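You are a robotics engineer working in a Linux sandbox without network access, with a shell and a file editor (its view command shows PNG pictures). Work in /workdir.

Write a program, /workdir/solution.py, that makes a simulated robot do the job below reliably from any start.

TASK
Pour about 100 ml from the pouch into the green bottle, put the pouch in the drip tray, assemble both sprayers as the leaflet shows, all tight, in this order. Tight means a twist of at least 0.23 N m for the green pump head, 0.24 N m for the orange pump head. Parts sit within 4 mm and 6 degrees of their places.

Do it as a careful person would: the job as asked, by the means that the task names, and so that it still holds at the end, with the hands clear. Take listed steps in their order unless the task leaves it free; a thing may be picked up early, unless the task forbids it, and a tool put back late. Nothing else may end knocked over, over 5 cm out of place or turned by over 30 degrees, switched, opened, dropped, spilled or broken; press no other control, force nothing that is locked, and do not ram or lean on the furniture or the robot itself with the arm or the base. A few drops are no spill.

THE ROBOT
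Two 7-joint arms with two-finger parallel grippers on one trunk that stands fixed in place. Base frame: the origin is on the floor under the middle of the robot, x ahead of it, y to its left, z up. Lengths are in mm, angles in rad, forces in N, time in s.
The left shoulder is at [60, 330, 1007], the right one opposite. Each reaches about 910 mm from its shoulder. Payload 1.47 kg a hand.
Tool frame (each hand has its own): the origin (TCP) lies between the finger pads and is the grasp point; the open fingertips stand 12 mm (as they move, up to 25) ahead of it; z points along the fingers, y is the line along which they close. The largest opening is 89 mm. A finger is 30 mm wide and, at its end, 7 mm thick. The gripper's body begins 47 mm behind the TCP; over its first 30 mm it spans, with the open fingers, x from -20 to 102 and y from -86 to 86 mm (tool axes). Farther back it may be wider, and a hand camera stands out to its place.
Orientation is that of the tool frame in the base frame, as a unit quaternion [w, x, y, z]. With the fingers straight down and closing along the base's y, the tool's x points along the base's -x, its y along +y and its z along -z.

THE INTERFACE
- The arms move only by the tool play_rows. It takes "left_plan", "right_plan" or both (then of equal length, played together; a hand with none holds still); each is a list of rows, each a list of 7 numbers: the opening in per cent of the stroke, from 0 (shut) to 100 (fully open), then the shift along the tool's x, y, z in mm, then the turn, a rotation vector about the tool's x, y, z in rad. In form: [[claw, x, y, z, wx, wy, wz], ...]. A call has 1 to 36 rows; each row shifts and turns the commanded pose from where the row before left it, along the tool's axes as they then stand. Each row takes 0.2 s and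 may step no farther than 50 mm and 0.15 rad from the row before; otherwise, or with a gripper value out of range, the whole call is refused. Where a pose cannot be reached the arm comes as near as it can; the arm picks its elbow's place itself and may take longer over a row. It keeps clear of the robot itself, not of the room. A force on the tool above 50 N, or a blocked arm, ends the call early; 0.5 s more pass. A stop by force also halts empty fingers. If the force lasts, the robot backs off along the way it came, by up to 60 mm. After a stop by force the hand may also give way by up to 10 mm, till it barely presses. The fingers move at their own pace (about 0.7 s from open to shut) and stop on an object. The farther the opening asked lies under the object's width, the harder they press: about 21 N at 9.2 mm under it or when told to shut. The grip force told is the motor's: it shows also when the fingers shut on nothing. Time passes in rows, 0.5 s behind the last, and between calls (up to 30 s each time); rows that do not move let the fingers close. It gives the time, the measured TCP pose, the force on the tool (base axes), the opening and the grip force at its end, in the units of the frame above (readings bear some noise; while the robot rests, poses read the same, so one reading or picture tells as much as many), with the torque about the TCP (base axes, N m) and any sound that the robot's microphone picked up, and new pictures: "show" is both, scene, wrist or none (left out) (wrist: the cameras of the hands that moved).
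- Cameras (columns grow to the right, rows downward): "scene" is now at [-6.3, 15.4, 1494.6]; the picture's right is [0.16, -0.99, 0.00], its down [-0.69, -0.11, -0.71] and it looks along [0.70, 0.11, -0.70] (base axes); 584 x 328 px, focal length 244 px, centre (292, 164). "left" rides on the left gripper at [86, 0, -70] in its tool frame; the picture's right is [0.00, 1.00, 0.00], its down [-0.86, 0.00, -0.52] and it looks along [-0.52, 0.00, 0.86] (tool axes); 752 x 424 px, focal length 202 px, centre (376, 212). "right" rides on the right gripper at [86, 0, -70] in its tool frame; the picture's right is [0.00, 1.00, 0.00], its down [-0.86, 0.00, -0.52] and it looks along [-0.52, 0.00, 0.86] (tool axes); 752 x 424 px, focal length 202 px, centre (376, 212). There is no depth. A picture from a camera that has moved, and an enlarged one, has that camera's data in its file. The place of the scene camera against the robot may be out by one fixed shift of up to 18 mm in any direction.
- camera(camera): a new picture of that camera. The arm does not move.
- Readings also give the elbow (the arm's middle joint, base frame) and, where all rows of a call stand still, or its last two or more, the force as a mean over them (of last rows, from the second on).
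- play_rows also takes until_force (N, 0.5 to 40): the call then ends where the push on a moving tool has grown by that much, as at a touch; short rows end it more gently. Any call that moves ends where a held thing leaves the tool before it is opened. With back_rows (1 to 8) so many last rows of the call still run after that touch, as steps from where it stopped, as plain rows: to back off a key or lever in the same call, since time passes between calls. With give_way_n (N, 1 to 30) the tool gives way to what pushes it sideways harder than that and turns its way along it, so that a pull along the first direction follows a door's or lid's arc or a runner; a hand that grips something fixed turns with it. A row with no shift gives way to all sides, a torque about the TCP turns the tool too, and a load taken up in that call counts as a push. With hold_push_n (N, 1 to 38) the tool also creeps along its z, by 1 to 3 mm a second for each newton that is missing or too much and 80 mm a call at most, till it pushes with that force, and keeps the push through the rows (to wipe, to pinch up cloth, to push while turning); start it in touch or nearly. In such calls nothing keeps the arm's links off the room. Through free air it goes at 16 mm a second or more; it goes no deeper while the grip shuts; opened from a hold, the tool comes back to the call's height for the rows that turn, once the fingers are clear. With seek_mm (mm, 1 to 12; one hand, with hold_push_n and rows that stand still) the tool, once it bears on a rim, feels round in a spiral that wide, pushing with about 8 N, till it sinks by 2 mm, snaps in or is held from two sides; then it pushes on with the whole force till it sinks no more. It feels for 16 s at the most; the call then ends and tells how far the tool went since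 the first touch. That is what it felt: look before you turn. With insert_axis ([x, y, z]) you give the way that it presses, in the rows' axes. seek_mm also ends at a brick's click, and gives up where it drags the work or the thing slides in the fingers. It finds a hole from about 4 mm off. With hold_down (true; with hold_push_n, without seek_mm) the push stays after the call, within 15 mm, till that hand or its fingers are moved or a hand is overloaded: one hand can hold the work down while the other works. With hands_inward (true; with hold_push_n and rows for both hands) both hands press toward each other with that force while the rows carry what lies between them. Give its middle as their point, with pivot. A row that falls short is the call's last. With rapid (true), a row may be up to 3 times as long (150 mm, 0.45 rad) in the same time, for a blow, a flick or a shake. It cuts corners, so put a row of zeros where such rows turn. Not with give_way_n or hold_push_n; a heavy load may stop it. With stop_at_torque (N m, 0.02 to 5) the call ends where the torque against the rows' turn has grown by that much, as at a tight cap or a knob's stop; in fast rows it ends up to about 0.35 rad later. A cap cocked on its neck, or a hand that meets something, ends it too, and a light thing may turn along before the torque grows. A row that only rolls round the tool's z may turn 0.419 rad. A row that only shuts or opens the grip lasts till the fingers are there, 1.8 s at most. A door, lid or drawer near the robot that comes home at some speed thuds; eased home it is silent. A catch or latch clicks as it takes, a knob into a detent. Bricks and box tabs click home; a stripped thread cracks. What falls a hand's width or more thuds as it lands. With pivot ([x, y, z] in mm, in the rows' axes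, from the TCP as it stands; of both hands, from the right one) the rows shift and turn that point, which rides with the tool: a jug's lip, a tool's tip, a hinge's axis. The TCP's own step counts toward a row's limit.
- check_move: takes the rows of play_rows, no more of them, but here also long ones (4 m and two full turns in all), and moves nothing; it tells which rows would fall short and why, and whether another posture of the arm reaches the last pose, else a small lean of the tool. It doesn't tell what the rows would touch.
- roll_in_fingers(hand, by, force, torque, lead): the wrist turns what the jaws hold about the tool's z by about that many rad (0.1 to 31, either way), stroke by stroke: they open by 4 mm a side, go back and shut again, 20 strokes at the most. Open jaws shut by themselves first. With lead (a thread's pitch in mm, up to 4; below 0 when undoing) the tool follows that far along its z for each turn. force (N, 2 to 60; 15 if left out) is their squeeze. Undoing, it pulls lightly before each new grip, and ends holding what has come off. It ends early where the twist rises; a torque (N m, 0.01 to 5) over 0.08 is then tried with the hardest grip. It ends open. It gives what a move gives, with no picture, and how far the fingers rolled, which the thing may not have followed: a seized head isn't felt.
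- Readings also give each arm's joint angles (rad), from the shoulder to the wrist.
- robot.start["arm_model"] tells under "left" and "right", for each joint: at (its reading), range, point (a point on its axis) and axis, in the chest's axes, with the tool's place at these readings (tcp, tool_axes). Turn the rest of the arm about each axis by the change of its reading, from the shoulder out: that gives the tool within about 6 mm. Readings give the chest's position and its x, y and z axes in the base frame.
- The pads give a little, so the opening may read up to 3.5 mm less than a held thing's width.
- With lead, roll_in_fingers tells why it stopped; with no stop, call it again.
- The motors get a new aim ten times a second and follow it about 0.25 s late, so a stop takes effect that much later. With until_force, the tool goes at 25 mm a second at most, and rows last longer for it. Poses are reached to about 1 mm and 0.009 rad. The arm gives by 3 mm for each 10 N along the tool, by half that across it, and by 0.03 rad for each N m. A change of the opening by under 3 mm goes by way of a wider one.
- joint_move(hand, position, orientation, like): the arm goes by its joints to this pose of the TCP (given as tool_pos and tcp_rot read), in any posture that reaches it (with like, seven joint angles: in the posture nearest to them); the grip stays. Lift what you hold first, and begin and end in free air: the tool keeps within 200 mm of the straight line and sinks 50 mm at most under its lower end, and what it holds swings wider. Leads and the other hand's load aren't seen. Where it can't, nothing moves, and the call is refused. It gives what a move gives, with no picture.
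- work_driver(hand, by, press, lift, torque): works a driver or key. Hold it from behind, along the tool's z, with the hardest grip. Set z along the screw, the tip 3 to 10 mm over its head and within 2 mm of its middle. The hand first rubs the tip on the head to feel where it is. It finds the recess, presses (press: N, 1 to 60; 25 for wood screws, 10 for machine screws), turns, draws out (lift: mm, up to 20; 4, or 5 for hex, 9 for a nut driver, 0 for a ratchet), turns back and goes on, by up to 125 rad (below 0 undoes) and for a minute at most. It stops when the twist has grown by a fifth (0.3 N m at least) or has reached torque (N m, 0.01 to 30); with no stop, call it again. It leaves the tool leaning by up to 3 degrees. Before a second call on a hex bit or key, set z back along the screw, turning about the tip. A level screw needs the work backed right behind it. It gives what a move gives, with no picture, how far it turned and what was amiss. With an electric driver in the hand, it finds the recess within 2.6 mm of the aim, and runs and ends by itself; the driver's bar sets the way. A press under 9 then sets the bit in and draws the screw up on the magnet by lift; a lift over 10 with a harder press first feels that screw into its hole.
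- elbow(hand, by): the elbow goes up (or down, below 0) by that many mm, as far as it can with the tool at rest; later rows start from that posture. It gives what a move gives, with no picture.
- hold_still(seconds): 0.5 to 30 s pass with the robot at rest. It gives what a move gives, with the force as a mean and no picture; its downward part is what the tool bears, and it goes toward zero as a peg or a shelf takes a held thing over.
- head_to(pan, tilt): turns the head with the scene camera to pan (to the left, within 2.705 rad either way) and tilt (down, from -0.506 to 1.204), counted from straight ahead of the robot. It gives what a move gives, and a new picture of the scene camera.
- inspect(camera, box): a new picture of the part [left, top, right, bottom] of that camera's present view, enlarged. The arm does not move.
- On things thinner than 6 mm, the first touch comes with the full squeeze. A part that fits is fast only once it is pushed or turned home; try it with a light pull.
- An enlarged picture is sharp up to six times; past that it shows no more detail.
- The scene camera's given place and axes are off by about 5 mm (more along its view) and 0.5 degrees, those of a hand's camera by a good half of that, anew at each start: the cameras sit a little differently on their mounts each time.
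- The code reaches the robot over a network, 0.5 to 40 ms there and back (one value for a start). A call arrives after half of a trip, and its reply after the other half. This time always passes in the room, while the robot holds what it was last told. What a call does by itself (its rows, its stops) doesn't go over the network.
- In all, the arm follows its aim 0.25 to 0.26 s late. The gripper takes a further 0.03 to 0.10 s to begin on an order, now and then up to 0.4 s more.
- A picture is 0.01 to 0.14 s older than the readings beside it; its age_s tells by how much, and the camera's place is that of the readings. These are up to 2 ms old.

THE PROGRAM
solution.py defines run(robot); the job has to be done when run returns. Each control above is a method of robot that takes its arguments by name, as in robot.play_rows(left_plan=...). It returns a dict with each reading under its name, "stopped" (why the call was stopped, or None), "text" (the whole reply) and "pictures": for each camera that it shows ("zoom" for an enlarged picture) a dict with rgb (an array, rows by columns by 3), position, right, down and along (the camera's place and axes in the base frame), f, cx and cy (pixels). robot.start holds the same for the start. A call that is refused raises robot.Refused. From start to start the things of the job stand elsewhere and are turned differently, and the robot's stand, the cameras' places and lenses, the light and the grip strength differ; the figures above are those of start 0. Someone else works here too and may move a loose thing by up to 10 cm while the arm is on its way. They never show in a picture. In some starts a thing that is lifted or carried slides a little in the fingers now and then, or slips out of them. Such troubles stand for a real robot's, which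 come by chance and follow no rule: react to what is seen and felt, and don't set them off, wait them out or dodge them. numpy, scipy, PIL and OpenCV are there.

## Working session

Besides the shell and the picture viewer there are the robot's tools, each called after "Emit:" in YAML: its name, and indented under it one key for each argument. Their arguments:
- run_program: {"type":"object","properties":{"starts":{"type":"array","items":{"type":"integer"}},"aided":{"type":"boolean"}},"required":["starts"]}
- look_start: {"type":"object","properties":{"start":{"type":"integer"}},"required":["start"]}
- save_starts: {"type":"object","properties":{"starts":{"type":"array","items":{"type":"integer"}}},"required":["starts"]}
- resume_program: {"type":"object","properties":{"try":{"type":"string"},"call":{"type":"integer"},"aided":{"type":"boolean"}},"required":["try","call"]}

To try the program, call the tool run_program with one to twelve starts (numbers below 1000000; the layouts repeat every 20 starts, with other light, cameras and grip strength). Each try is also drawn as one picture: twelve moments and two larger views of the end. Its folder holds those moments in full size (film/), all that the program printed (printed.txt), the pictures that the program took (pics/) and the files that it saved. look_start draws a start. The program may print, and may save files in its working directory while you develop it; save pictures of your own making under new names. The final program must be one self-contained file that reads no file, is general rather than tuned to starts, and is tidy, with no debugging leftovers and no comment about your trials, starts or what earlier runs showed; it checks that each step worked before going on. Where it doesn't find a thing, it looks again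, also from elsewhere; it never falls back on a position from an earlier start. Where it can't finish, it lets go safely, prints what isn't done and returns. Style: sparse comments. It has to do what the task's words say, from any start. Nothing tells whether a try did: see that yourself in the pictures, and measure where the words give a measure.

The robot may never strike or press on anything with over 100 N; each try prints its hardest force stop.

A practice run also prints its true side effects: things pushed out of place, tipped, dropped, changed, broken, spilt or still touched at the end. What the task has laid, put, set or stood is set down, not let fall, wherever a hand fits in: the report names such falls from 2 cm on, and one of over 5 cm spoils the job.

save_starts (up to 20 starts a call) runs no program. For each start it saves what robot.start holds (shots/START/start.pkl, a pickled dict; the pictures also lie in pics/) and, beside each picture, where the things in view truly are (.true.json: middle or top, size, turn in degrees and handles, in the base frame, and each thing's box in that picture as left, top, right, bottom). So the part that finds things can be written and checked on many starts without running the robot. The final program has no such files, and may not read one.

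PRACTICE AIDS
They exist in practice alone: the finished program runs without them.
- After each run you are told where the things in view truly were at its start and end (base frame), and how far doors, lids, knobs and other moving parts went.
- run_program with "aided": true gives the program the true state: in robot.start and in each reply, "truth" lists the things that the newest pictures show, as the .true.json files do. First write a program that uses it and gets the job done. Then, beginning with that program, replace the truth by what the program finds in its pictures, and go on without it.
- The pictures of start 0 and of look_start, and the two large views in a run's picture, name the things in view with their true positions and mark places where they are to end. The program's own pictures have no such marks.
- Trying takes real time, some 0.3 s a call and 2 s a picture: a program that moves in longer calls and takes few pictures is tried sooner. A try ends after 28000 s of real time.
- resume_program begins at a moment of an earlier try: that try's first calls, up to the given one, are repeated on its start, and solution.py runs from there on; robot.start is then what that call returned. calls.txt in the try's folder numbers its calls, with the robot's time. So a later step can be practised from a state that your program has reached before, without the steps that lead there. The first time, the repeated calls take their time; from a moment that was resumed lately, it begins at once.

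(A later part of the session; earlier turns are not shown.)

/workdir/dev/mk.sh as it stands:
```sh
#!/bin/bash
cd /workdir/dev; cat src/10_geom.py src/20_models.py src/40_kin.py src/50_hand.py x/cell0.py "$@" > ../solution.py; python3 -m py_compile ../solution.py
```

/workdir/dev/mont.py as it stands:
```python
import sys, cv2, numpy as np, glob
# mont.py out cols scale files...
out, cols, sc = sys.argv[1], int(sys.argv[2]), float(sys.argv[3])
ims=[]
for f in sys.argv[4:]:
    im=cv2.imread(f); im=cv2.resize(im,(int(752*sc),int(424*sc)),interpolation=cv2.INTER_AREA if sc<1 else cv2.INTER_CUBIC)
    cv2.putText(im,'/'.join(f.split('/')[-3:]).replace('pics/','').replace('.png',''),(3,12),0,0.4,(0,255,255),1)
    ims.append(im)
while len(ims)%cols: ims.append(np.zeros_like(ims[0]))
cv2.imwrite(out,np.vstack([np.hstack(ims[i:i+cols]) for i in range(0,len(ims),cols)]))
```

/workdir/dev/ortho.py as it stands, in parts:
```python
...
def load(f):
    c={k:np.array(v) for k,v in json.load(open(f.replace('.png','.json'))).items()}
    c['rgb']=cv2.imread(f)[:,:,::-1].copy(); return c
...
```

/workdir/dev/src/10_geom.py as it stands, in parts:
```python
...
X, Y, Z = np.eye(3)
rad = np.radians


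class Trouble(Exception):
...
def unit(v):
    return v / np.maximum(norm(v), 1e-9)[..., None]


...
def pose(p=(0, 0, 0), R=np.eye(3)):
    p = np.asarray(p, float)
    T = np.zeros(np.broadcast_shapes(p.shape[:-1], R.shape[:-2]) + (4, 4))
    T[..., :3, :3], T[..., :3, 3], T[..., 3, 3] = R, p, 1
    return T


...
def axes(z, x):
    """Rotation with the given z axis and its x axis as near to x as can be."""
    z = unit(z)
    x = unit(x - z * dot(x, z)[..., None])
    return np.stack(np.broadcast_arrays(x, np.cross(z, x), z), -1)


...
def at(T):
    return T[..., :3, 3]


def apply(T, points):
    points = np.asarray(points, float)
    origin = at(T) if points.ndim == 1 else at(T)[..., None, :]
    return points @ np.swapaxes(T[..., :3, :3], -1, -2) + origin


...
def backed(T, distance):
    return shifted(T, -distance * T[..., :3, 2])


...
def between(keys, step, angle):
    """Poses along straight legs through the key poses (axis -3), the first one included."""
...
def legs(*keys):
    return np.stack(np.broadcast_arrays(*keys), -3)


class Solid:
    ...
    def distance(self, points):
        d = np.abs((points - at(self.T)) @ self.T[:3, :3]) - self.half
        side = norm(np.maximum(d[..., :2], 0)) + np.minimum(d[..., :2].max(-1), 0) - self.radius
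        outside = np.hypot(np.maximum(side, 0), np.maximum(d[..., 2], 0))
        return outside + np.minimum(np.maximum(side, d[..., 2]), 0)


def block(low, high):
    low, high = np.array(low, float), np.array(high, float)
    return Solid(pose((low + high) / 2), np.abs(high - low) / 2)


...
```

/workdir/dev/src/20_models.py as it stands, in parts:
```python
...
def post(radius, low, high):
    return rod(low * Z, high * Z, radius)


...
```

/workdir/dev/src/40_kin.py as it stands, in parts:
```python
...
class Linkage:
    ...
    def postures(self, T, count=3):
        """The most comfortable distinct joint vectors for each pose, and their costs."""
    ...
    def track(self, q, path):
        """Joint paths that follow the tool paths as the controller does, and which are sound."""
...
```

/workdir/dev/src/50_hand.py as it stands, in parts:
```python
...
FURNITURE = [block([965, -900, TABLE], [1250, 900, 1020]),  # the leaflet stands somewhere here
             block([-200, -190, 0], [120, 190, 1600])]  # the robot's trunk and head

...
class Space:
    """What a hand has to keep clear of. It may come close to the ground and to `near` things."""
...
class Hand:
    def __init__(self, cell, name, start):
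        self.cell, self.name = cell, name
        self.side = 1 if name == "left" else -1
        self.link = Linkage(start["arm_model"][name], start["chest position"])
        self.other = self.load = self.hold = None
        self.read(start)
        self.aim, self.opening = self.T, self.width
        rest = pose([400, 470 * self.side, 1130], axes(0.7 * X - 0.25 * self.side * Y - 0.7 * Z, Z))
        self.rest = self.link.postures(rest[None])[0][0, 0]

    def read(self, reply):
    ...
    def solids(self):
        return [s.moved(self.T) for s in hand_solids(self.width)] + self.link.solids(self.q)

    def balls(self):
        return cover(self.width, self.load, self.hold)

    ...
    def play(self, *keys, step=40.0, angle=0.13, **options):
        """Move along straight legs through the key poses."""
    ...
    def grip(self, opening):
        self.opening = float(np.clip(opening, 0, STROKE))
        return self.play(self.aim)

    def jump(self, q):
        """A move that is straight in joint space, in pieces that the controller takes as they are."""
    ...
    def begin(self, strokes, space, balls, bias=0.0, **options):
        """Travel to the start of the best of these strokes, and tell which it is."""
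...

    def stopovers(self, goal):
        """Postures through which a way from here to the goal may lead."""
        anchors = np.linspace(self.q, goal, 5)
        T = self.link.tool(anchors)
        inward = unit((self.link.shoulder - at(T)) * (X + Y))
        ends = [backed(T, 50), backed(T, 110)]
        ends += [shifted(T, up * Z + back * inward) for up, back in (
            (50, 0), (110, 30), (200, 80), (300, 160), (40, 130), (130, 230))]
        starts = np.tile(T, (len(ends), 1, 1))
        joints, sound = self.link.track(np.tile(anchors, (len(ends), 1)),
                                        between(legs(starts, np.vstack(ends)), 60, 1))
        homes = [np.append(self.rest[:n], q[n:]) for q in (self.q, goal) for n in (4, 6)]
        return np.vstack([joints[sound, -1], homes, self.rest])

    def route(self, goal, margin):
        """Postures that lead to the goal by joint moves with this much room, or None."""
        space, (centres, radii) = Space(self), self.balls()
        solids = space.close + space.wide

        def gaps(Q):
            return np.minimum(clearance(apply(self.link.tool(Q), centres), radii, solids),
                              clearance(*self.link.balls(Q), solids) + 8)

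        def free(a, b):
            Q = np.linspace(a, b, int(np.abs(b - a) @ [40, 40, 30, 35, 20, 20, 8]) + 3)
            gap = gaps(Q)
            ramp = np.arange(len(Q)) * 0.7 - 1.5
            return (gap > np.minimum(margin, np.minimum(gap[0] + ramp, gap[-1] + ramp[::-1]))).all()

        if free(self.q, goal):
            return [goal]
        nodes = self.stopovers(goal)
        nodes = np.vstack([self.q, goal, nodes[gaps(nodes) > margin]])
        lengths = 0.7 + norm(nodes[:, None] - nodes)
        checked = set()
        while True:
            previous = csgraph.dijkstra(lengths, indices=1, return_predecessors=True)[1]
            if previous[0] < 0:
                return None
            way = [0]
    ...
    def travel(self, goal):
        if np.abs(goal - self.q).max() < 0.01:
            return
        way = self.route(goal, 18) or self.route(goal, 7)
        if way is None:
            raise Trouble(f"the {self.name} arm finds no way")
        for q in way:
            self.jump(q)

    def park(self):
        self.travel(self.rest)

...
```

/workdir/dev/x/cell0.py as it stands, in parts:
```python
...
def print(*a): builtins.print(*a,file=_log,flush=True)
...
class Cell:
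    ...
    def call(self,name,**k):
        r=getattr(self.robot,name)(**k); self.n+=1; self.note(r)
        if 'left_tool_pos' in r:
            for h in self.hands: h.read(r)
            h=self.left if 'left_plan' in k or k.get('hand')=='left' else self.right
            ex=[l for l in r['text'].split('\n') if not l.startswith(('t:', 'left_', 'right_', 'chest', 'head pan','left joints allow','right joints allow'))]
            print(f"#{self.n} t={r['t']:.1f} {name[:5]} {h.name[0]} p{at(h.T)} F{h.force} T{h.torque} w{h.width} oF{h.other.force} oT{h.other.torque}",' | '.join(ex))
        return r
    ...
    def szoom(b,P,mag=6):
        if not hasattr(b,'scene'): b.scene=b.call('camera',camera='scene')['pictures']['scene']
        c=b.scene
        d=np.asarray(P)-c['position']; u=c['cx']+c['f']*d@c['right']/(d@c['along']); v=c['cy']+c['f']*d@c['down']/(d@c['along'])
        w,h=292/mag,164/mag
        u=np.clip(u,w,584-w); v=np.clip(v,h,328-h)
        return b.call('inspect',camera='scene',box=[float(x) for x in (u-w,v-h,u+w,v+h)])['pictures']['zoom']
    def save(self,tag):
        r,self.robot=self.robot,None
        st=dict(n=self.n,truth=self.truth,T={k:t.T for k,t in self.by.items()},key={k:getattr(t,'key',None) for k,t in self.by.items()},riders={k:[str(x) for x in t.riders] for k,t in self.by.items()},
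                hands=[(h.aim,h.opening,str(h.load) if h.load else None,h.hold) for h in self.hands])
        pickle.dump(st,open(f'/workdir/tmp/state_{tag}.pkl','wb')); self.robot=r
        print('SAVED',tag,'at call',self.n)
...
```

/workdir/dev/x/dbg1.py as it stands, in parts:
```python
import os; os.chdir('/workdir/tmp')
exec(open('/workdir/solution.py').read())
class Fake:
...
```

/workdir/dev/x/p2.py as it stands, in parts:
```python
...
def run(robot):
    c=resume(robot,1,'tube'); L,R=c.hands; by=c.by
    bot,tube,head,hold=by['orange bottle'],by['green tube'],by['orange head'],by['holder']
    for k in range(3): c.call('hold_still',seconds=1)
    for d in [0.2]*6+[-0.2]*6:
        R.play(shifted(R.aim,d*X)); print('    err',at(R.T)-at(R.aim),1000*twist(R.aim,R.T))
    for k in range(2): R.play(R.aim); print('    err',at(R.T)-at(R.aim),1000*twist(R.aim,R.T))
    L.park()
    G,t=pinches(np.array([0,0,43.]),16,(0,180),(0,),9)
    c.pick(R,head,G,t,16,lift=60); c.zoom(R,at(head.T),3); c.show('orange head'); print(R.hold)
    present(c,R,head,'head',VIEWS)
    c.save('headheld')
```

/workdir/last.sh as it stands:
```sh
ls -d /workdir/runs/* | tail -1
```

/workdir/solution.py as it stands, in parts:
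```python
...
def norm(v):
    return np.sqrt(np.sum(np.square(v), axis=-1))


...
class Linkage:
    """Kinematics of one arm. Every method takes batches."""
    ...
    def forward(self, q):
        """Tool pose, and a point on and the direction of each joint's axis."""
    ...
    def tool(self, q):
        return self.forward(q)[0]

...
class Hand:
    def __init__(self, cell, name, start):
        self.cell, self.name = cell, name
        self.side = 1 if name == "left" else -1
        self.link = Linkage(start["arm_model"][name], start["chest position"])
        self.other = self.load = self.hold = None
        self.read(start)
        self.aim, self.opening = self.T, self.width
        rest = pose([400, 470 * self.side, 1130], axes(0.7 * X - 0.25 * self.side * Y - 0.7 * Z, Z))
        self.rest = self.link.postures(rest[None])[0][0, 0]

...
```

```bash
cd /workdir/dev; python3 - <<'EOF'
p='src/50_hand.py'; s=open(p).read()
s=s.replace('''        rest = pose([400, 470 * self.side, 1130], axes(0.7 * X - 0.25 * self.side * Y - 0.7 * Z, Z))
        self.rest = self.link.postures(rest[None])[0][0, 0]
''','''        self.rest = np.array([0.5 * self.side, -0.3, 0, 1.85, 0, 1.4, 0])
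''')
s=s.replace('''             block([-200, -190, 0], [120, 190, 1600])]  # the robot's trunk and head''','''             block([-200, -200, 0], [110, 200, 1000]), post(60, 1000, 1400), post(110, 1400, 1600)]''')
s=s.replace("def stopovers(self, goal):","def stopovers(self, goal, scattered):")
s=s.replace('''        return np.vstack([joints[sound, -1], homes, self.rest])
''','''        nodes = np.vstack([joints[sound, -1], homes, self.rest])
        seeds = CHANCE.choice(np.vstack([nodes, [self.q, goal] * 15]), scattered)
        extra = seeds + CHANCE.normal(size=seeds.shape) * [0.25, 0.2, 0.25, 0.2, 0.6, 0.5, 0.6]
        return np.vstack([nodes, np.clip(extra, self.link.low + 0.15, self.link.high - 0.15)])
''')
s=s.replace("def route(self, goal, margin):","def route(self, goal, margin, scattered):").replace("self.stopovers(goal)","self.stopovers(goal, scattered)")
s=s.replace("self.route(goal, 18) or self.route(goal, 7)","self.route(goal, 18, 0) or self.route(goal, 10, 60) or self.route(goal, 6, 120)")
open(p,'w').write(s)
p='src/10_geom.py'; s=open(p).read()
s=s.replace("rad = np.radians\n","rad = np.radians\nCHANCE = np.random.default_rng(0)\n")
open(p,'w').write(s)
p='x/p2.py'; s=open(p).read()
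a=s.index("    for k in range(3): c.call"); b=s.index("    L.park()")
s=s[:a]+s[b:]
s=s.replace("    L.park()\n","    L.park(); print(at(L.T))\n").replace("    c.save('headheld')","    c.call('camera',camera='left'); c.call('camera',camera='right'); c.save('headheld')")
open(p,'w').write(s)
EOF
./mk.sh x/p2.py
```

```text
(no output)
```

Emit:
resume_program:
  try: "013_start1"
  call: 52
  aided: true

```text
start 1: the program crashed; ended at 92 s after 24 calls; force stops 0; side effects: spray orange pump is still touched; picture: runs/015_start1/film.png
truly, at the start (base frame, mm): pouch middle [698.0, 378.0, 874.0], turned 85.0 degrees; green bottle middle [775.0, 120.0, 824.0], turned -78.0 degrees; spray drip top [800.0, 300.0, 753.0], turned -90.0 degrees; bottle holder middle [653.0, 31.0, 768.0], turned -89.0 degrees; dip tube middle [710.0, -244.0, 848.0], turned -90.0 degrees; orange bottle middle [607.0, -307.0, 824.0], turned 68.0 degrees; dip tube middle [710.0, -296.0, 848.0], turned -90.0 degrees; green pump head middle [571.0, 539.0, 757.0], turned -166.0 degrees; green trigger lever middle [507.0, 71.0, 747.0], turned -95.0 degrees; green nozzle middle [694.0, 270.0, 757.0], turned 97.0 degrees; green sprayer hood middle [581.0, 254.0, 761.0], turned -105.0 degrees; orange pump head middle [641.0, -392.0, 775.0], turned 97.0 degrees; orange trigger lever middle [498.0, 221.0, 747.0], turned 93.0 degrees; orange nozzle middle [577.0, -57.0, 757.0], turned -18.0 degrees; orange sprayer hood middle [499.0, -306.0, 752.0], turned -87.0 degrees
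truly, at the end (base frame, mm): pouch middle [698.0, 378.0, 874.0], turned 85.0 degrees; green bottle middle [775.0, 120.0, 824.0], turned -78.0 degrees; spray drip top [800.0, 300.0, 753.0], turned -90.0 degrees; bottle holder middle [653.0, 31.0, 768.0], turned -89.0 degrees; dip tube middle [655.0, -43.0, 844.0], turned -48.0 degrees; orange bottle middle [655.0, -44.0, 832.0], turned 120.0 degrees; dip tube middle [710.0, -296.0, 848.0], turned -90.0 degrees; green trigger lever middle [507.0, 71.0, 747.0], turned -95.0 degrees; green nozzle middle [694.0, 270.0, 757.0], turned 97.0 degrees; green sprayer hood middle [581.0, 254.0, 761.0], turned -105.0 degrees; orange pump head middle [408.0, -37.0, 1034.0], turned -149.0 degrees; orange trigger lever middle [498.0, 221.0, 747.0], turned 93.0 degrees; orange nozzle middle [577.0, -57.0, 757.0], turned -18.0 degrees; orange sprayer hood middle [499.0, -306.0, 752.0], turned -87.0 degrees; sprayer board middle [690.0, 30.0, 744.0], turned -90.0 degrees
Traceback (most recent call last):
  File "solution.py", line 780, in run
    present(c,R,head,'head',VIEWS)
    ~~~~~~~^^^^^^^^^^^^^^^^^^^^^^^
  File "solution.py", line 769, in present
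    try: h.begin(W[None,None],Space(h),h.balls())
         ~~~~~~~^^^^^^^^^^^^^^^^^^^^^^^^^^^^^^^^^
  File "solution.py", line 576, in begin
    self.travel(firsts[best])
    ~~~~~~~~~~~^^^^^^^^^^^^^^
  File "solution.py", line 639, in travel
    self.jump(q)
    ~~~~~~~~~^^^
  File "solution.py", line 529, in jump
    self.jump(q)
    ~~~~~~~~~^^^
  File "solution.py", line 532, in jump
    reply = self.cell.call("joint_move", hand=self.name, position=at(T).tolist(),
  File "solution.py", line 691, in call
    r=getattr(self.robot,name)(**k); self.n+=1; self.note(r)
Refused: it found no way there; nothing moved
```

```bash
cd /workdir; ./last.sh; tail -1 $(./last.sh)/calls.txt; cat $(./last.sh)/log.txt | sed 's/ oF.*oT\[[^]]*\]//; s/ T\[[^]]*\]//' | cut -c1-200 | grep -v pic;  python3 dev/mont.py tmp/a.png 4 0.6 $(ls $(./last.sh)/pics/*.png | grep -v 000_)
```

```text
/workdir/runs/015_start1
75 92.3 s joint_move
#54 t=65.9 joint l p[601.2 258.5 894.7] F[ 0.1 -0.9 -0.6] w88.7 
#55 t=68.7 joint l p[ 506.3  473.1 1050.6] F[ 0.7  0.2 -0.7] w88.7 
#56 t=70.1 joint l p[ 434.   534.4 1159.4] F[0.8 0.7 0.8] w88.7 
[ 434.   534.4 1159.4]
#57 t=71.4 play_ r p[644.1 -50.1 983. ] F[-0.29 -0.11  0.06] w32.7 
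#58 t=74.0 joint r p[ 610.9 -390.4  963.2] F[ 0.7  0.7 -0.5] w32.7 
#59 t=74.9 joint r p[ 640.8 -392.7  853.2] F[-0.3 -0.1  0. ] w32.7 
  plan cpu 0.11673759699999997 tilt 8.537736462515939e-07
#60 t=75.8 play_ r p[ 640.8 -393.4  811.4] F[0.2 0.6 0.7] w32.7 
#61 t=76.6 play_ r p[ 640.9 -393.   812.3] F[ 0.1 -1.1  0.2] w32.7 
#62 t=77.3 play_ r p[ 641.  -393.1  812.4] F[ 0.7 -0.8 -0.6] w32.7 
#63 t=78.0 play_ r p[ 641.1 -392.2  812.2] F[ 1.1 -0.3 -0.9] w32.7 
#64 t=78.7 play_ r p[ 641.1 -392.2  806.9] F[ 0.3 -0.3  0.6] w32.7 
#65 t=79.8 play_ r p[ 641.5 -392.3  807.8] F[-0.21  0.09  0.36] w16.2 
#66 t=80.9 play_ r p[ 641.7 -392.1  868. ] F[ 0.6 -0.8 -0.5] w16.2 
   TRUE orange head {'centre': [642.0, -392.0, 835.0], 'yaw': 97.0, 'tilt': 0, 'foot_top_z': [809.0, 861.0]}
[[-1.   -0.01  0.01  0.21]
 [-0.01  1.   -0.    0.69]
 [-0.01 -0.   -1.   58.8 ]
 [ 0.    0.    0.    1.  ]]
#68 t=83.3 joint l p[ 467.4  231.4 1004.2] F[1.1 0.6 0. ] w88.7 
#69 t=85.4 joint l p[ 449.9   58.6 1067.4] F[ 0.5 -0.9  0.2] w88.7 
#70 t=86.7 joint r p[ 555.9 -293.1 1023.6] F[-0.5  0.2 -0.8] w16.2 
#71 t=89.0 joint r p[ 416.8    1.1 1130.6] F[-0.5 -0.3  0. ] w16.2 
#74 t=90.2 joint r p[ 416.7    1.3 1180.3] F[ 0.2  0.3 -0.3] w16.2 
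#75 t=92.3 joint r p[ 383.3  -49.5 1051.9] F[1.3 0.1 0.5] w16.2 
```

View /workdir/tmp/a.png

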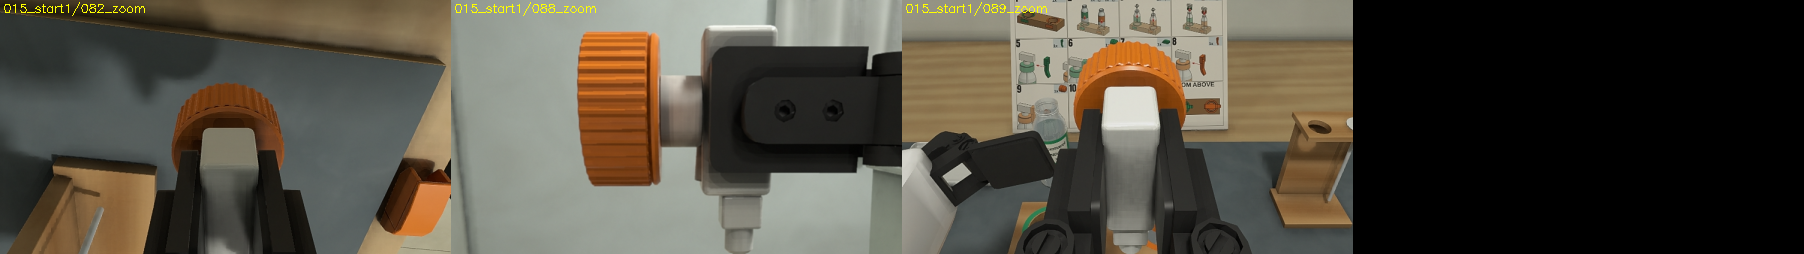

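```bash
cd /workdir/dev; cat > x/p3.py <<'EOF'
def run(robot):
    c=Cell(robot); L,R=c.hands
    L.park(); R.park(); L.grip(20); R.grip(20)
    P=np.array([480,0,1150.])
    def put(h,T): h.begin(T[None,None],Space(h),h.balls())
    def gap(h): 
        ce,ra=h.balls(); return min(s.distance(apply(h.T,ce)).__sub__(ra).min() for s in h.other.solids())
    put(R,pose([450,-330,1150],axes(np.array([-.5,1,.6]),Z))); c.call('camera',camera='right')
    R.park()
    put(L,pose(P,axes(np.array([.5,-1,0.]),Z)))
    for z,x,off in (((-.3,1,0),Z,(0,0,0)),((1,.5,0),Z,(0,0,0)),((1,0,0),Z,(0,-20,0)),((.5,.3,-1),np.array([1,-1,0.]),(0,0,20))):
        T=pose(P+off,axes(np.array(z,float),x))
        try: put(R,backed(T,130))
        except Exception as e: print('fail',e); continue
        print('CONFIG',z)
        for d in (100,85,70,60,50):
            Q=R.link.track(R.q[None],between(legs(R.aim,backed(T,d)),20,1)[None])[0][0,-1]
            try: R.jump(Q); print('  jump ok',d,'gap',gap(R))
            except robot.Refused as e: print('  refused',d,e); break
        for k in range(9):
            if gap(R)<6: break
            r=R.play(backed(R.aim,-max(min(gap(R)-3,15),4))); print('  rows gap',gap(R))
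            if r['stopped'] or 'reach' in r['text']: break
        c.szoom(P,3)
        R.play(backed(T,150))
EOF
./mk.sh x/p3.py
```

```text
(no output)
```

Emit:
run_program:
  starts: [1]
  aided: true

```text
start 1: the program crashed; ended at 11 s after 6 calls; force stops 0; side effects: none; picture: runs/016_start1/film.png
truly, at the start (base frame, mm): pouch middle [698.0, 378.0, 874.0], turned 85.0 degrees; green bottle middle [775.0, 120.0, 824.0], turned -78.0 degrees; spray drip top [800.0, 300.0, 753.0], turned -90.0 degrees; bottle holder middle [653.0, 31.0, 768.0], turned -89.0 degrees; dip tube middle [710.0, -244.0, 848.0], turned -90.0 degrees; orange bottle middle [607.0, -307.0, 824.0], turned 68.0 degrees; dip tube middle [710.0, -296.0, 848.0], turned -90.0 degrees; green pump head middle [571.0, 539.0, 757.0], turned -166.0 degrees; green trigger lever middle [507.0, 71.0, 747.0], turned -95.0 degrees; green nozzle middle [694.0, 270.0, 757.0], turned 97.0 degrees; green sprayer hood middle [581.0, 254.0, 761.0], turned -105.0 degrees; orange pump head middle [641.0, -392.0, 775.0], turned 97.0 degrees; orange trigger lever middle [498.0, 221.0, 747.0], turned 93.0 degrees; orange nozzle middle [577.0, -57.0, 757.0], turned -18.0 degrees; orange sprayer hood middle [499.0, -306.0, 752.0], turned -87.0 degrees
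truly, at the end (base frame, mm): pouch middle [698.0, 378.0, 874.0], turned 85.0 degrees; green bottle middle [775.0, 120.0, 824.0], turned -78.0 degrees; spray drip top [800.0, 300.0, 753.0], turned -90.0 degrees; bottle holder middle [653.0, 31.0, 768.0], turned -89.0 degrees; dip tube middle [710.0, -244.0, 848.0], turned -90.0 degrees; orange bottle middle [607.0, -307.0, 824.0], turned 68.0 degrees; dip tube middle [710.0, -296.0, 848.0], turned -90.0 degrees; green pump head middle [571.0, 539.0, 757.0], turned -166.0 degrees; green trigger lever middle [507.0, 71.0, 747.0], turned -95.0 degrees; green nozzle middle [694.0, 270.0, 757.0], turned 97.0 degrees; green sprayer hood middle [581.0, 254.0, 761.0], turned -105.0 degrees; orange pump head middle [641.0, -392.0, 775.0], turned 97.0 degrees; orange trigger lever middle [498.0, 221.0, 747.0], turned 93.0 degrees; orange nozzle middle [577.0, -57.0, 757.0], turned -18.0 degrees; orange sprayer hood middle [499.0, -306.0, 752.0], turned -87.0 degrees; tube stand middle [710.0, -270.0, 830.0], turned -90.0 degrees
Traceback (most recent call last):
  File "solution.py", line 767, in run
    put(R,pose([450,-330,1150],axes(np.array([-.5,1,.6]),Z))); c.call('camera',camera='right')
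    ~~~^^^^^^^^^^^^^^^^^^^^^^^^^^^^^^^^^^^^^^^^^^^^^^^^^^^^^^
  File "solution.py", line 764, in put
    def put(h,T): h.begin(T[None,None],Space(h),h.balls())
                  ~~~~~~~^^^^^^^^^^^^^^^^^^^^^^^^^^^^^^^^^
  File "solution.py", line 576, in begin
    self.travel(firsts[best])
    ~~~~~~~~~~~^^^^^^^^^^^^^^
  File "solution.py", line 639, in travel
    self.jump(q)
    ~~~~~~~~~^^^
  File "solution.py", line 529, in jump
    self.jump(q)
    ~~~~~~~~~^^^
  File "solution.py", line 532, in jump
    reply = self.cell.call("joint_move", hand=self.name, position=at(T).tolist(),
  File "solution.py", line 691, in call
    r=getattr(self.robot,name)(**k); self.n+=1; self.note(r)
Refused: it found no way there; nothing moved
```

```bash
cd /workdir; cat > lg.sh <<'EOF'
#!/bin/bash
cat ${1:-$(/workdir/last.sh)}/log.txt | sed 's/ oF.*oT\[[^]]*\]//; s/ T\[[^]]*\]//' | cut -c1-250 | grep -v ' pic '
EOF
chmod +x lg.sh; ./lg.sh | grep -v 'joint.*[0-9] $';  python3 dev/mont.py tmp/a.png 3 0.7 $(ls $(./last.sh)/pics/*.png | grep -v 000_)
```

```text
#3 t=8.2 play_ l p[ 434.1  534.3 1158.8] F[0.21 0.07 0.  ] w19.7 
#4 t=9.6 play_ r p[ 434.  -534.6 1159. ] F[-0.09  0.25  0.1 ] w19.6 Traceback (most recent call last):
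  File "/workdir/dev/mont.py", line 10, in <module>
    cv2.imwrite(out,np.vstack([np.hstack(ims[i:i+cols]) for i in range(0,len(ims),cols)]))
                    ~~~~~~~~~^^^^^^^^^^^^^^^^^^^^^^^^^^^^^^^^^^^^^^^^^^^^^^^^^^^^^^^^^^^^
    return _nx.concatenate(arrs, 0, dtype=dtype, casting=casting)
           ~~~~~~~~~~~~~~~^^^^^^^^^^^^^^^^^^^^^^^^^^^^^^^^^^^^^^^
ValueError: need at least one array to concatenate
```

View /workdir/tmp/a.png

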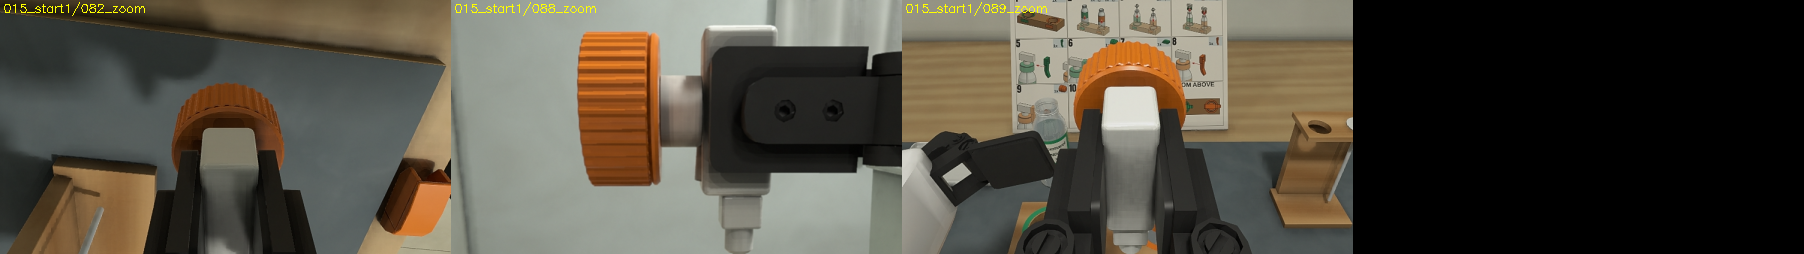

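```bash
cd /workdir/dev; cat > x/p4.py <<'EOF'
def run(robot):
    c=Cell(robot); L,R=c.hands
    L.park(); R.park()
    data=[]; call=c.call
    def spy(name,**k):
        if name!='joint_move': return call(name,**k)
        h=L if k['hand']=='left' else R; q0=h.q.copy(); like=np.array(k['like'])*h.link.signs
        try: r=call(name,**k)
        except robot.Refused: data.append((h.name,q0,like,None,None,None)); raise
        data.append((h.name,q0,like,h.q.copy(),r['t'],at(h.T)-k['position'])); return r
    c.call=spy
    rng=np.random.default_rng(int(robot.start['left_tool_pos'][0]*10))
    for k in range(60):
        h=c.hands[k>=30]
        if k==30: 
            try: L.park()
            except Exception: pass
        z=unit(rng.normal(size=3)+[.6,-.3*h.side,-.7])
        T=pose([rng.uniform(420,650),h.side*rng.uniform(50,400),rng.uniform(1050,1200)],axes(z,rng.normal(size=3)+Z))
        try: h.begin(T[None,None],Space(h),h.balls())
        except (Trouble,robot.Refused) as e: print('fail',e)
    pickle.dump(data,open('d.pkl','wb'))
EOF
./mk.sh x/p4.py
```

```text
(no output)
```

Emit:
run_program:
  starts: [1]
  aided: true

```text
start 1: the program ran to its end; ended at 198 s after 85 calls; force stops 0; side effects: none; picture: runs/017_start1/film.png
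truly, at the start (base frame, mm): pouch middle [698.0, 378.0, 874.0], turned 85.0 degrees; green bottle middle [775.0, 120.0, 824.0], turned -78.0 degrees; spray drip top [800.0, 300.0, 753.0], turned -90.0 degrees; bottle holder middle [653.0, 31.0, 768.0], turned -89.0 degrees; dip tube middle [710.0, -244.0, 848.0], turned -90.0 degrees; orange bottle middle [607.0, -307.0, 824.0], turned 68.0 degrees; dip tube middle [710.0, -296.0, 848.0], turned -90.0 degrees; green pump head middle [571.0, 539.0, 757.0], turned -166.0 degrees; green trigger lever middle [507.0, 71.0, 747.0], turned -95.0 degrees; green nozzle middle [694.0, 270.0, 757.0], turned 97.0 degrees; green sprayer hood middle [581.0, 254.0, 761.0], turned -105.0 degrees; orange pump head middle [641.0, -392.0, 775.0], turned 97.0 degrees; orange trigger lever middle [498.0, 221.0, 747.0], turned 93.0 degrees; orange nozzle middle [577.0, -57.0, 757.0], turned -18.0 degrees; orange sprayer hood middle [499.0, -306.0, 752.0], turned -87.0 degrees
truly, at the end (base frame, mm): pouch middle [698.0, 378.0, 874.0], turned 85.0 degrees; green bottle middle [775.0, 120.0, 824.0], turned -78.0 degrees; spray drip top [800.0, 300.0, 753.0], turned -90.0 degrees; bottle holder middle [653.0, 31.0, 768.0], turned -89.0 degrees; dip tube middle [710.0, -244.0, 848.0], turned -90.0 degrees; orange bottle middle [607.0, -307.0, 824.0], turned 68.0 degrees; dip tube middle [710.0, -296.0, 848.0], turned -90.0 degrees; green pump head middle [571.0, 539.0, 757.0], turned -166.0 degrees; green trigger lever middle [507.0, 71.0, 747.0], turned -95.0 degrees; green nozzle middle [694.0, 270.0, 757.0], turned 97.0 degrees; green sprayer hood middle [581.0, 254.0, 761.0], turned -105.0 degrees; orange pump head middle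 [641.0, -392.0, 775.0], turned 97.0 degrees; orange trigger lever middle [498.0, 221.0, 747.0], turned 93.0 degrees; orange nozzle middle [577.0, -57.0, 757.0], turned -18.0 degrees; orange sprayer hood middle [499.0, -306.0, 752.0], turned -87.0 degrees; tube stand middle [710.0, -270.0, 830.0], turned -90.0 degrees
```

```bash
cd /workdir; python3 - <<EOF
import pickle,numpy as np
np.set_printoptions(precision=2,suppress=True,linewidth=200)
d=pickle.load(open('$(./last.sh)/d.pkl','rb'))
print(len(d))
for n,q0,like,q,t,e in d:
    if q is None: print('REF',n,q0,like)
    elif np.abs(q-like).max()>.03: print('DIFF',n,q0,like,q)
ok=np.array([x[2] for x in d if x[3] is not None]); print(ok.min(0),ok.max(0)); print(np.array([x[5] for x in d if x[3] is not None]).std(0))
EOF
./lg.sh | grep -v 'joint.*[0-9] $' | sort | uniq -c
```

```text
83
REF left [ 0.48 -0.3   0.02  1.85  0.01  1.4  -0.  ] [-0.19  0.45  0.68  2.18 -1.45  2.43 -2.78]
DIFF left [ 0.48 -0.3   0.02  1.85  0.01  1.4  -0.  ] [-0.59 -0.04  0.6   2.01 -0.15  0.41  0.6 ] [-0.52 -0.04  0.53  2.02 -0.15  0.41  0.6 ]
DIFF left [-0.52 -0.04  0.53  2.02 -0.15  0.41  0.6 ] [-1.65  0.21  1.18  2.18 -0.31 -0.58  1.21] [-2.62 -0.81  1.47  1.97 -0.75 -1.11  2.55]
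DIFF left [-2.33 -0.55  1.28  2.08 -0.09 -0.41  1.54] [-2.05 -0.33  1.08  2.2   0.59  0.29  0.55] [-2.01 -0.31  1.05  2.2   0.55  0.27  0.58]
DIFF left [-2.01 -0.31  1.05  2.2   0.55  0.27  0.58] [-1.75 -0.08  0.87  2.31  1.24  0.98 -0.44] [-1.69 -0.07  0.82  2.32  1.24  0.97 -0.44]
REF left [-1.69 -0.07  0.82  2.32  1.24  0.97 -0.44] [-1.48  0.15  0.69  2.42  1.93  1.69 -1.45]
DIFF left [-1.69 -0.07  0.82  2.32  1.24  0.97 -0.44] [-0.6  -0.03  0.21  2.03  0.34  1.7   0.71] [-0.71 -0.04  0.32  2.03  0.34  1.7   0.71]
DIFF left [-0.71 -0.04  0.32  2.03  0.34  1.7   0.71] [ 0.49  0.01 -0.4   1.75 -0.57  2.44  1.86] [-0.45  0.01  0.54  1.75 -0.56  2.44  1.86]
REF left [-0.45  0.01  0.54  1.75 -0.56  2.44  1.86] [ 0.87  1.11 -0.79  1.23 -0.88  2.14  2.66]
DIFF left [-0.45  0.01  0.54  1.75 -0.56  2.44  1.86] [ 0.1  -0.57 -0.24  2.4   0.34  1.12 -2.17] [ 0.13 -0.57 -0.27  2.4   0.32  1.11 -2.16]
DIFF left [-1.03 -0.24  1.08  2.19 -0.19  0.3   1.08] [-1.31  0.04  0.79  2.04  0.59  1.22  0.78] [-1.22  0.03  0.7   2.04  0.6   1.22  0.78]
REF left [-1.22  0.03  0.7   2.04  0.6   1.22  0.78] [-1.58  0.33  0.49  1.88  1.36  2.13  0.48]
DIFF left [-1.22  0.03  0.7   2.04  0.6   1.22  0.78] [-1.62 -0.11  0.56  2.06  1.24  1.75  1.09] [-1.42 -0.11  0.38  2.07  1.23  1.72  1.09]
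DIFF left [-1.42 -0.11  0.38  2.07  1.23  1.72  1.09] [-1.34 -0.13  0.69  1.94  0.45  1.53  1.33] [-1.25 -0.13  0.6   1.94  0.45  1.53  1.34]
DIFF left [-1.25 -0.13  0.6   1.94  0.45  1.53  1.34] [-1.26 -0.16  1.    1.81 -0.32  1.34  1.57] [-1.2  -0.14  0.94  1.81 -0.34  1.35  1.58]
DIFF left [ 0.14 -0.2  -0.54  1.8   0.45  1.29 -0.73] [-1.6  -0.36  0.76  2.25  1.81  1.28 -2.17] [-1.54 -0.33  0.71  2.24  1.79  1.26 -2.18]
DIFF left [-1.54 -0.33  0.71  2.24  1.79  1.26 -2.18] [-0.65 -0.31  0.43  2.48 -0.05  1.39 -0.43] [-0.61 -0.3   0.39  2.48 -0.06  1.39 -0.42]
DIFF left [ 0.16 -0.14  0.13  2.44 -0.94  0.85  0.79] [0.06 0.01 0.12 2.15 0.02 0.19 0.24] [ 0.17  0.01 -0.    2.15  0.03  0.2   0.24]
DIFF left [ 0.33  0.57 -0.91  1.31  0.3   1.82  2.01] [ 0.47  0.39 -1.45  1.68  1.13  1.57  2.78] [ 0.46  0.36 -1.41  1.68  1.1   1.54  2.79]
DIFF left [ 0.6   0.26 -0.19  1.51 -0.8   1.92  2.18] [-0.92 -0.29  1.01  2.39 -1.13  1.43  1.57] [-0.88 -0.27  0.98  2.39 -1.14  1.44  1.58]
REF left [-0.88 -0.27  0.98  2.39 -1.14  1.44  1.58] [ 1.44  0.58 -1.37  2.78 -2.48  2.33 -2.17]
DIFF left [-0.88 -0.27  0.98  2.39 -1.14  1.44  1.58] [-0.12  0.2   0.13  1.48 -0.63  1.32 -0.48] [-0.15  0.2   0.16  1.48 -0.64  1.33 -0.48]
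DIFF left [-0.55 -0.21  1.23  2.31 -1.1   1.68  2.05] [-0.12  0.6   0.11  0.99 -0.17  2.45 -2.66] [-0.16  0.6   0.18  0.99 -0.18  2.45 -2.63]
DIFF left [-0.16  0.6   0.18  0.99 -0.18  2.45 -2.63] [ 0.5  -0.3   0.    1.85  0.    1.4   0.  ] [ 0.47 -0.3   0.02  1.85  0.01  1.4  -0.01]
DIFF right [-0.46 -0.3  -0.03  1.85 -0.01  1.4   0.01] [-0.82  0.01  0.45  2.22 -0.5   0.1   0.55] [-0.65  0.01  0.28  2.22 -0.51  0.1   0.56]
DIFF right [-0.65  0.01  0.28  2.22 -0.51  0.1   0.56] [-1.18  0.33  0.93  2.59 -1.   -1.2   1.09] [ 0.6  -0.44 -0.69  2.63  2.14  0.84 -1.71]
DIFF right [ 1.15 -0.46 -0.59  2.62  0.21  1.24 -1.84] [ 1.76 -0.5  -0.55  2.62 -1.75  1.63 -1.93] [ 1.67 -0.47 -0.47  2.61 -1.73  1.58 -1.93]
DIFF right [ 1.67 -0.47 -0.47  2.61 -1.73  1.58 -1.93] [ 1.1  -0.37 -0.37  2.47 -0.39  1.05 -0.96] [ 1.06 -0.36 -0.34  2.47 -0.37  1.04 -0.97]
DIFF right [ 0.52 -0.27 -0.26  2.32  0.96  0.52  0.  ] [ 0.67  0.04 -0.09  2.05 -0.18  1.34  1.45] [ 0.53  0.04  0.06  2.05 -0.18  1.34  1.46]
DIFF right [ 0.53  0.04  0.06  2.05 -0.18  1.34  1.46] [ 0.83  0.34  0.09  1.79 -1.31  2.16  2.9 ] [ 0.86  0.34  0.04  1.78 -1.3   2.15  2.9 ]
DIFF right [ 0.86  0.34  0.04  1.78 -1.3   2.15  2.9 ] [ 0.76  0.03 -0.1   2.   -0.57  1.45  0.72] [ 0.68  0.04 -0.02  2.   -0.58  1.46  0.73]
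DIFF right [ 0.66 -0.28 -0.24  2.21  0.15  0.76 -1.45] [ 0.8  -0.27 -0.53  1.87  0.28  1.29 -1.69] [ 0.77 -0.27 -0.51  1.87  0.29  1.28 -1.69]
DIFF right [ 0.77 -0.27 -0.51  1.87  0.29  1.28 -1.69] [-0.07  0.26  0.13  1.79 -0.84  0.01 -0.79] [-0.04  0.26  0.1   1.79 -0.85  0.01 -0.77]
DIFF right [-0.04  0.26  0.1   1.79 -0.85  0.01 -0.77] [-0.91  0.79  0.77  1.72 -1.97 -1.26  0.12] [ 1.53 -1.4  -1.43  2.27  0.24  0.62 -2.34]
REF right [-0.39  0.47  0.76  1.67  1.47  1.47 -0.79] [-0.47  1.36  1.42  0.93  0.69  2.41 -0.85]
REF right [-0.21 -0.34 -0.01  1.93  0.56  1.67  1.81] [ 0.57 -0.77 -0.64  2.37  1.75  1.35  1.39]
DIFF right [ 0.6  -0.14 -0.3   1.88 -0.25  1.49  1.87] [ 1.44  0.05 -0.62  1.84 -1.06  1.31  1.93] [ 1.4   0.05 -0.58  1.83 -1.06  1.31  1.93]
DIFF right [ 1.4   0.05 -0.58  1.83 -1.06  1.31  1.93] [ 0.51 -0.02 -0.39  1.74 -0.19  1.62  0.66] [ 0.97 -0.02 -0.84  1.73 -0.2   1.62  0.67]
DIFF right [ 0.97 -0.02 -0.84  1.73 -0.2   1.62  0.67] [-0.38 -0.09 -0.19  1.64  0.68  1.93 -0.6 ] [-0.35 -0.09 -0.22  1.64  0.68  1.92 -0.6 ]
DIFF right [-0.35 -0.09 -0.22  1.64  0.68  1.92 -0.6 ] [ 0.21 -0.11 -0.08  2.13  0.62  0.45 -0.3 ] [ 0.13 -0.11  0.    2.13  0.65  0.45 -0.32]
DIFF right [ 0.13 -0.11  0.    2.13  0.65  0.45 -0.32] [ 0.77 -0.13  0.06  2.61  0.57 -1.02  0.  ] [-0.53 -0.9   1.04  2.39  3.06  0.32 -1.99]
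DIFF right [-0.53 -0.9   1.04  2.39  3.06  0.32 -1.99] [-0.06 -0.52  0.28  2.51  1.24 -0.36 -0.63] [-0.03 -0.52  0.26  2.51  1.24 -0.37 -0.64]
REF right [-0.03 -0.52  0.26  2.51  1.24 -0.37 -0.64] [ 0.4  -0.15 -0.48  2.63 -0.58 -1.04  0.73]
DIFF right [-0.02 -0.41  0.1   2.1   0.6   0.67 -0.55] [-0.05 -0.3  -0.03  1.68 -0.01  1.72 -0.48] [-0.09 -0.31 -0.    1.69  0.    1.71 -0.49]
DIFF right [-0.09 -0.31 -0.    1.69  0.    1.71 -0.49] [-0.31 -0.08  0.04  1.87 -0.61  0.42 -0.67] [-0.19 -0.08 -0.07  1.86 -0.62  0.43 -0.66]
DIFF right [-0.52  0.14  0.08  2.04 -1.22 -0.86 -0.85] [-0.14  0.37  0.4   1.47 -1.11  0.8  -1.81] [-0.12  0.37  0.36  1.48 -1.1   0.78 -1.81]
DIFF right [ 1.2   0.46 -0.8   2.24  1.14 -0.48  0.38] [ 1.34  0.85 -0.93  2.35  1.18 -1.17  0.36] [ 0.81  0.01 -0.34  2.54 -2.2   1.49  2.93]
DIFF right [-0.52 -0.14  0.88  2.02 -1.    0.48  1.58] [ 0.85 -0.2  -0.25  2.19 -1.31  1.11  1.57] [ 0.8  -0.2  -0.21  2.19 -1.31  1.1   1.57]
[-2.33 -1.02 -1.45  0.9  -1.97 -1.26 -2.78] [1.83 0.85 1.52 2.75 2.22 2.46 2.9 ]
[0.32 0.32 0.39]
      8 fail it found no way there; nothing moved
      8 fail the left arm has no room or reach
      4 fail the right arm has no room or reach
```

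```bash
cd /workdir; cat > dev/x/dbg2.py <<'EOF'
import os; os.chdir('/workdir/tmp')
exec(open('/workdir/solution.py').read()); print=builtins.print
s0=pickle.load(open('/workdir/shots/1/start.pkl','rb'))
K={n:Linkage(s0['arm_model'][n],s0['chest position']) for n in ('left','right')}
d=pickle.load(open('/workdir/runs/017_start1/d.pkl','rb'))
rows=[]; tl=0
for n,q0,like,q,t,e in d:
    T,P,D=K[n].forward(like); m=np.array([1,1 if n=='left' else -1,1])
    st='REF' if q is None else 'BIG' if np.abs(q-like)[3:].max()>.3 else 'ok'
    way=at(K[n].tool(np.linspace(q0,like,25)))
    bulge = norm(way - np.linspace(way[0], way[-1], 25)).max()
    rows.append((st,P[4][0],f"{st} {n[0]} q{like} wrist{(P[4]*m).round()} elb{(P[3]*m).round()} tcp{(at(T)*m).round()} bulge {bulge:.0f} sink {way[[0,-1],2].min()-way[:,2].min():.0f}"))
for r in sorted(rows)[:34]: print(r[2].replace('. ',' ').replace('.]',']'))
EOF
python3 dev/x/dbg2.py
```

```text
BIG r q[ 0.77 -0.13  0.06  2.61  0.57 -1.02  0  ] wrist[ 252  120 1081] elb[  68  319 1304] tcp[ 490   59 1161] bulge 50 sink 1
BIG r q[-1.18  0.33  0.93  2.59 -1   -1.2   1.09] wrist[352 407 990] elb[ 147  428 1274] tcp[ 538  250 1077] bulge 74 sink 30
BIG r q[ 1.34  0.85 -0.93  2.35  1.18 -1.17  0.36] wrist[384 182 921] elb[ 157  106 1177] tcp[ 577  284 1059] bulge 26 sink 0
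BIG l q[-1.65  0.21  1.18  2.18 -0.31 -0.58  1.21] wrist[ 395  128 1135] elb[ 102  245 1289] tcp[ 638   60 1187] bulge 49 sink 1
BIG r q[-0.91  0.79  0.77  1.72 -1.97 -1.26  0.12] wrist[ 544  501 1027] elb[ 232  493 1187] tcp[ 555  248 1079] bulge 83 sink 19
REF l q[-1.58  0.33  0.49  1.88  1.36  2.13  0.48] wrist[ 244  -92 1141] elb[  83  192 1270] tcp[ 424   91 1173] bulge 45 sink 0
REF r q[ 0.57 -0.77 -0.64  2.37  1.75  1.35  1.39] wrist[ 281  434 1274] elb[ -69  450 1247] tcp[ 399  233 1386] bulge 69 sink 0
REF l q[-1.48  0.15  0.69  2.42  1.93  1.69 -1.45] wrist[ 296   81 1053] elb[ 101  249 1291] tcp[ 535  173 1087] bulge 40 sink 0
REF l q[ 1.44  0.58 -1.37  2.78 -2.48  2.33 -2.17] wrist[305 339 981] elb[ 133  490 1247] tcp[ 458  316 1188] bulge 149 sink 23
REF r q[ 0.4  -0.15 -0.48  2.63 -0.58 -1.04  0.73] wrist[ 339  355 1075] elb[  73  351 1304] tcp[ 553  238 1160] bulge 83 sink 0
REF l q[-0.19  0.45  0.68  2.18 -1.45  2.43 -2.78] wrist[ 435  499 1025] elb[ 228  331 1253] tcp[ 443  243 1059] bulge 110 sink 32
REF l q[ 0.87  1.11 -0.79  1.23 -0.88  2.14  2.66] wrist[ 598  583 1000] elb[ 269  519 1104] tcp[ 554  334 1053] bulge 98 sink 30
REF r q[-0.47  1.36  1.42  0.93  0.69  2.41 -0.85] wrist[ 682  337 1084] elb[ 340  415 1061] tcp[ 476  212 1177] bulge 87 sink 0
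ok r q[ 1.76 -0.5  -0.55  2.62 -1.75  1.63 -1.93] wrist[ 170  103 1157] elb[ 106  423 1286] tcp[ 421  101 1096] bulge 137 sink 18
ok r q[ 0.08 -1.02 -0.04  2.75  1.96  0.02 -0.48] wrist[ 188  330 1226] elb[-162  349 1205] tcp[ 433  379 1157] bulge 91 sink 0
ok l q[-1.62 -0.11  0.56  2.06  1.24  1.75  1.09] wrist[ 252   13 1243] elb[  87  318 1303] tcp[ 458  131 1140] bulge 16 sink 0
ok r q[ 0.6  -0.9  -0.66  2.34  1.23  0.58 -1.53] wrist[ 253  458 1295] elb[ -90  472 1221] tcp[ 488  352 1311] bulge 71 sink 0
ok r q[ 1.1  -0.37 -0.37  2.47 -0.39  1.05 -0.96] wrist[ 282  154 1185] elb[  49  392 1298] tcp[361 128 941] bulge 64 sink 1
ok l q[ 0.25 -0.28  0.16  2.73 -1.88  1.52  1.33] wrist[ 288  430 1090] elb[  27  330 1303] tcp[ 483  261 1079] bulge 119 sink 0
ok r q[ 1.18 -0.47 -0.62  2.62  0.2   1.24 -1.82] wrist[ 289  213 1144] elb[  53  429 1288] tcp[224 129 909] bulge 125 sink 0
ok l q[-1.75 -0.08  0.87  2.31  1.24  0.98 -0.44] wrist[ 290   65 1143] elb[  98  312 1302] tcp[477  64 965] bulge 42 sink 1
ok r q[ 0.44 -0.5  -0.19  2.65 -0.12  0.75  1.23] wrist[ 291  279 1167] elb[ -23  380 1288] tcp[417 236 945] bulge 34 sink 19
ok l q[ 0.1  -0.57 -0.24  2.4   0.34  1.12 -2.17] wrist[ 297  270 1264] elb[ -52  306 1282] tcp[ 427  347 1054] bulge 60 sink 17
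ok r q[-0.06 -0.52  0.28  2.51  1.24 -0.36 -0.63] wrist[ 298  258 1213] elb[ -41  309 1286] tcp[ 530  371 1194] bulge 26 sink 0
ok l q[-2.05 -0.33  1.08  2.2   0.59  0.29  0.55] wrist[ 300   73 1211] elb[ 134  372 1292] tcp[ 398 -139 1101] bulge 48 sink 0
ok l q[-1.6  -0.36  0.76  2.25  1.81  1.28 -2.17] wrist[ 306  120 1229] elb[  98  395 1295] tcp[ 557  132 1168] bulge 63 sink 0
ok l q[-0.57 -0.21  1.25  2.31 -1.1   1.68  2.05] wrist[ 314  572 1149] elb[  48  397 1297] tcp[ 442  359 1076] bulge 2 sink 0
ok r q[ 0.63 -0.25 -0.26  2.59 -1.16  1.12  2.08] wrist[ 323  235 1118] elb[  50  354 1304] tcp[449 360 929] bulge 42 sink 0
ok l q[ 0.5  -0.3   0    1.85  0    1.4   0  ] wrist[ 327  476 1387] elb[  28  313 1302] tcp[ 434  534 1159] bulge 29 sink 0
ok r q[ 0.16 -0.37  0.21  2.08  0.17  1.22  1.45] wrist[ 328  205 1327] elb[   0  329 1299] tcp[ 439  145 1101] bulge 13 sink 0
ok r q[-0.32 -0.41  0.12  2.4   2.22  0.53 -0.73] wrist[ 333  377 1225] elb[  -3  302 1297] tcp[ 580  386 1150] bulge 49 sink 0
ok l q[-2.33 -0.57  1.28  2.08 -0.08 -0.41  1.55] wrist[ 335   79 1230] elb[ 196  400 1262] tcp[ 497 -108 1304] bulge 47 sink 0
ok r q[ 0.09 -0.39 -0.05  1.92  0.26  1.42 -0.6 ] wrist[ 337  327 1388] elb[  -2  338 1298] tcp[ 454  258 1168] bulge 142 sink 0
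ok r q[ 1.44  0.05 -0.62  1.84 -1.06  1.31  1.93] wrist[ 337   21 1266] elb[  98  276 1297] tcp[ 547   81 1128] bulge 39 sink 1
```

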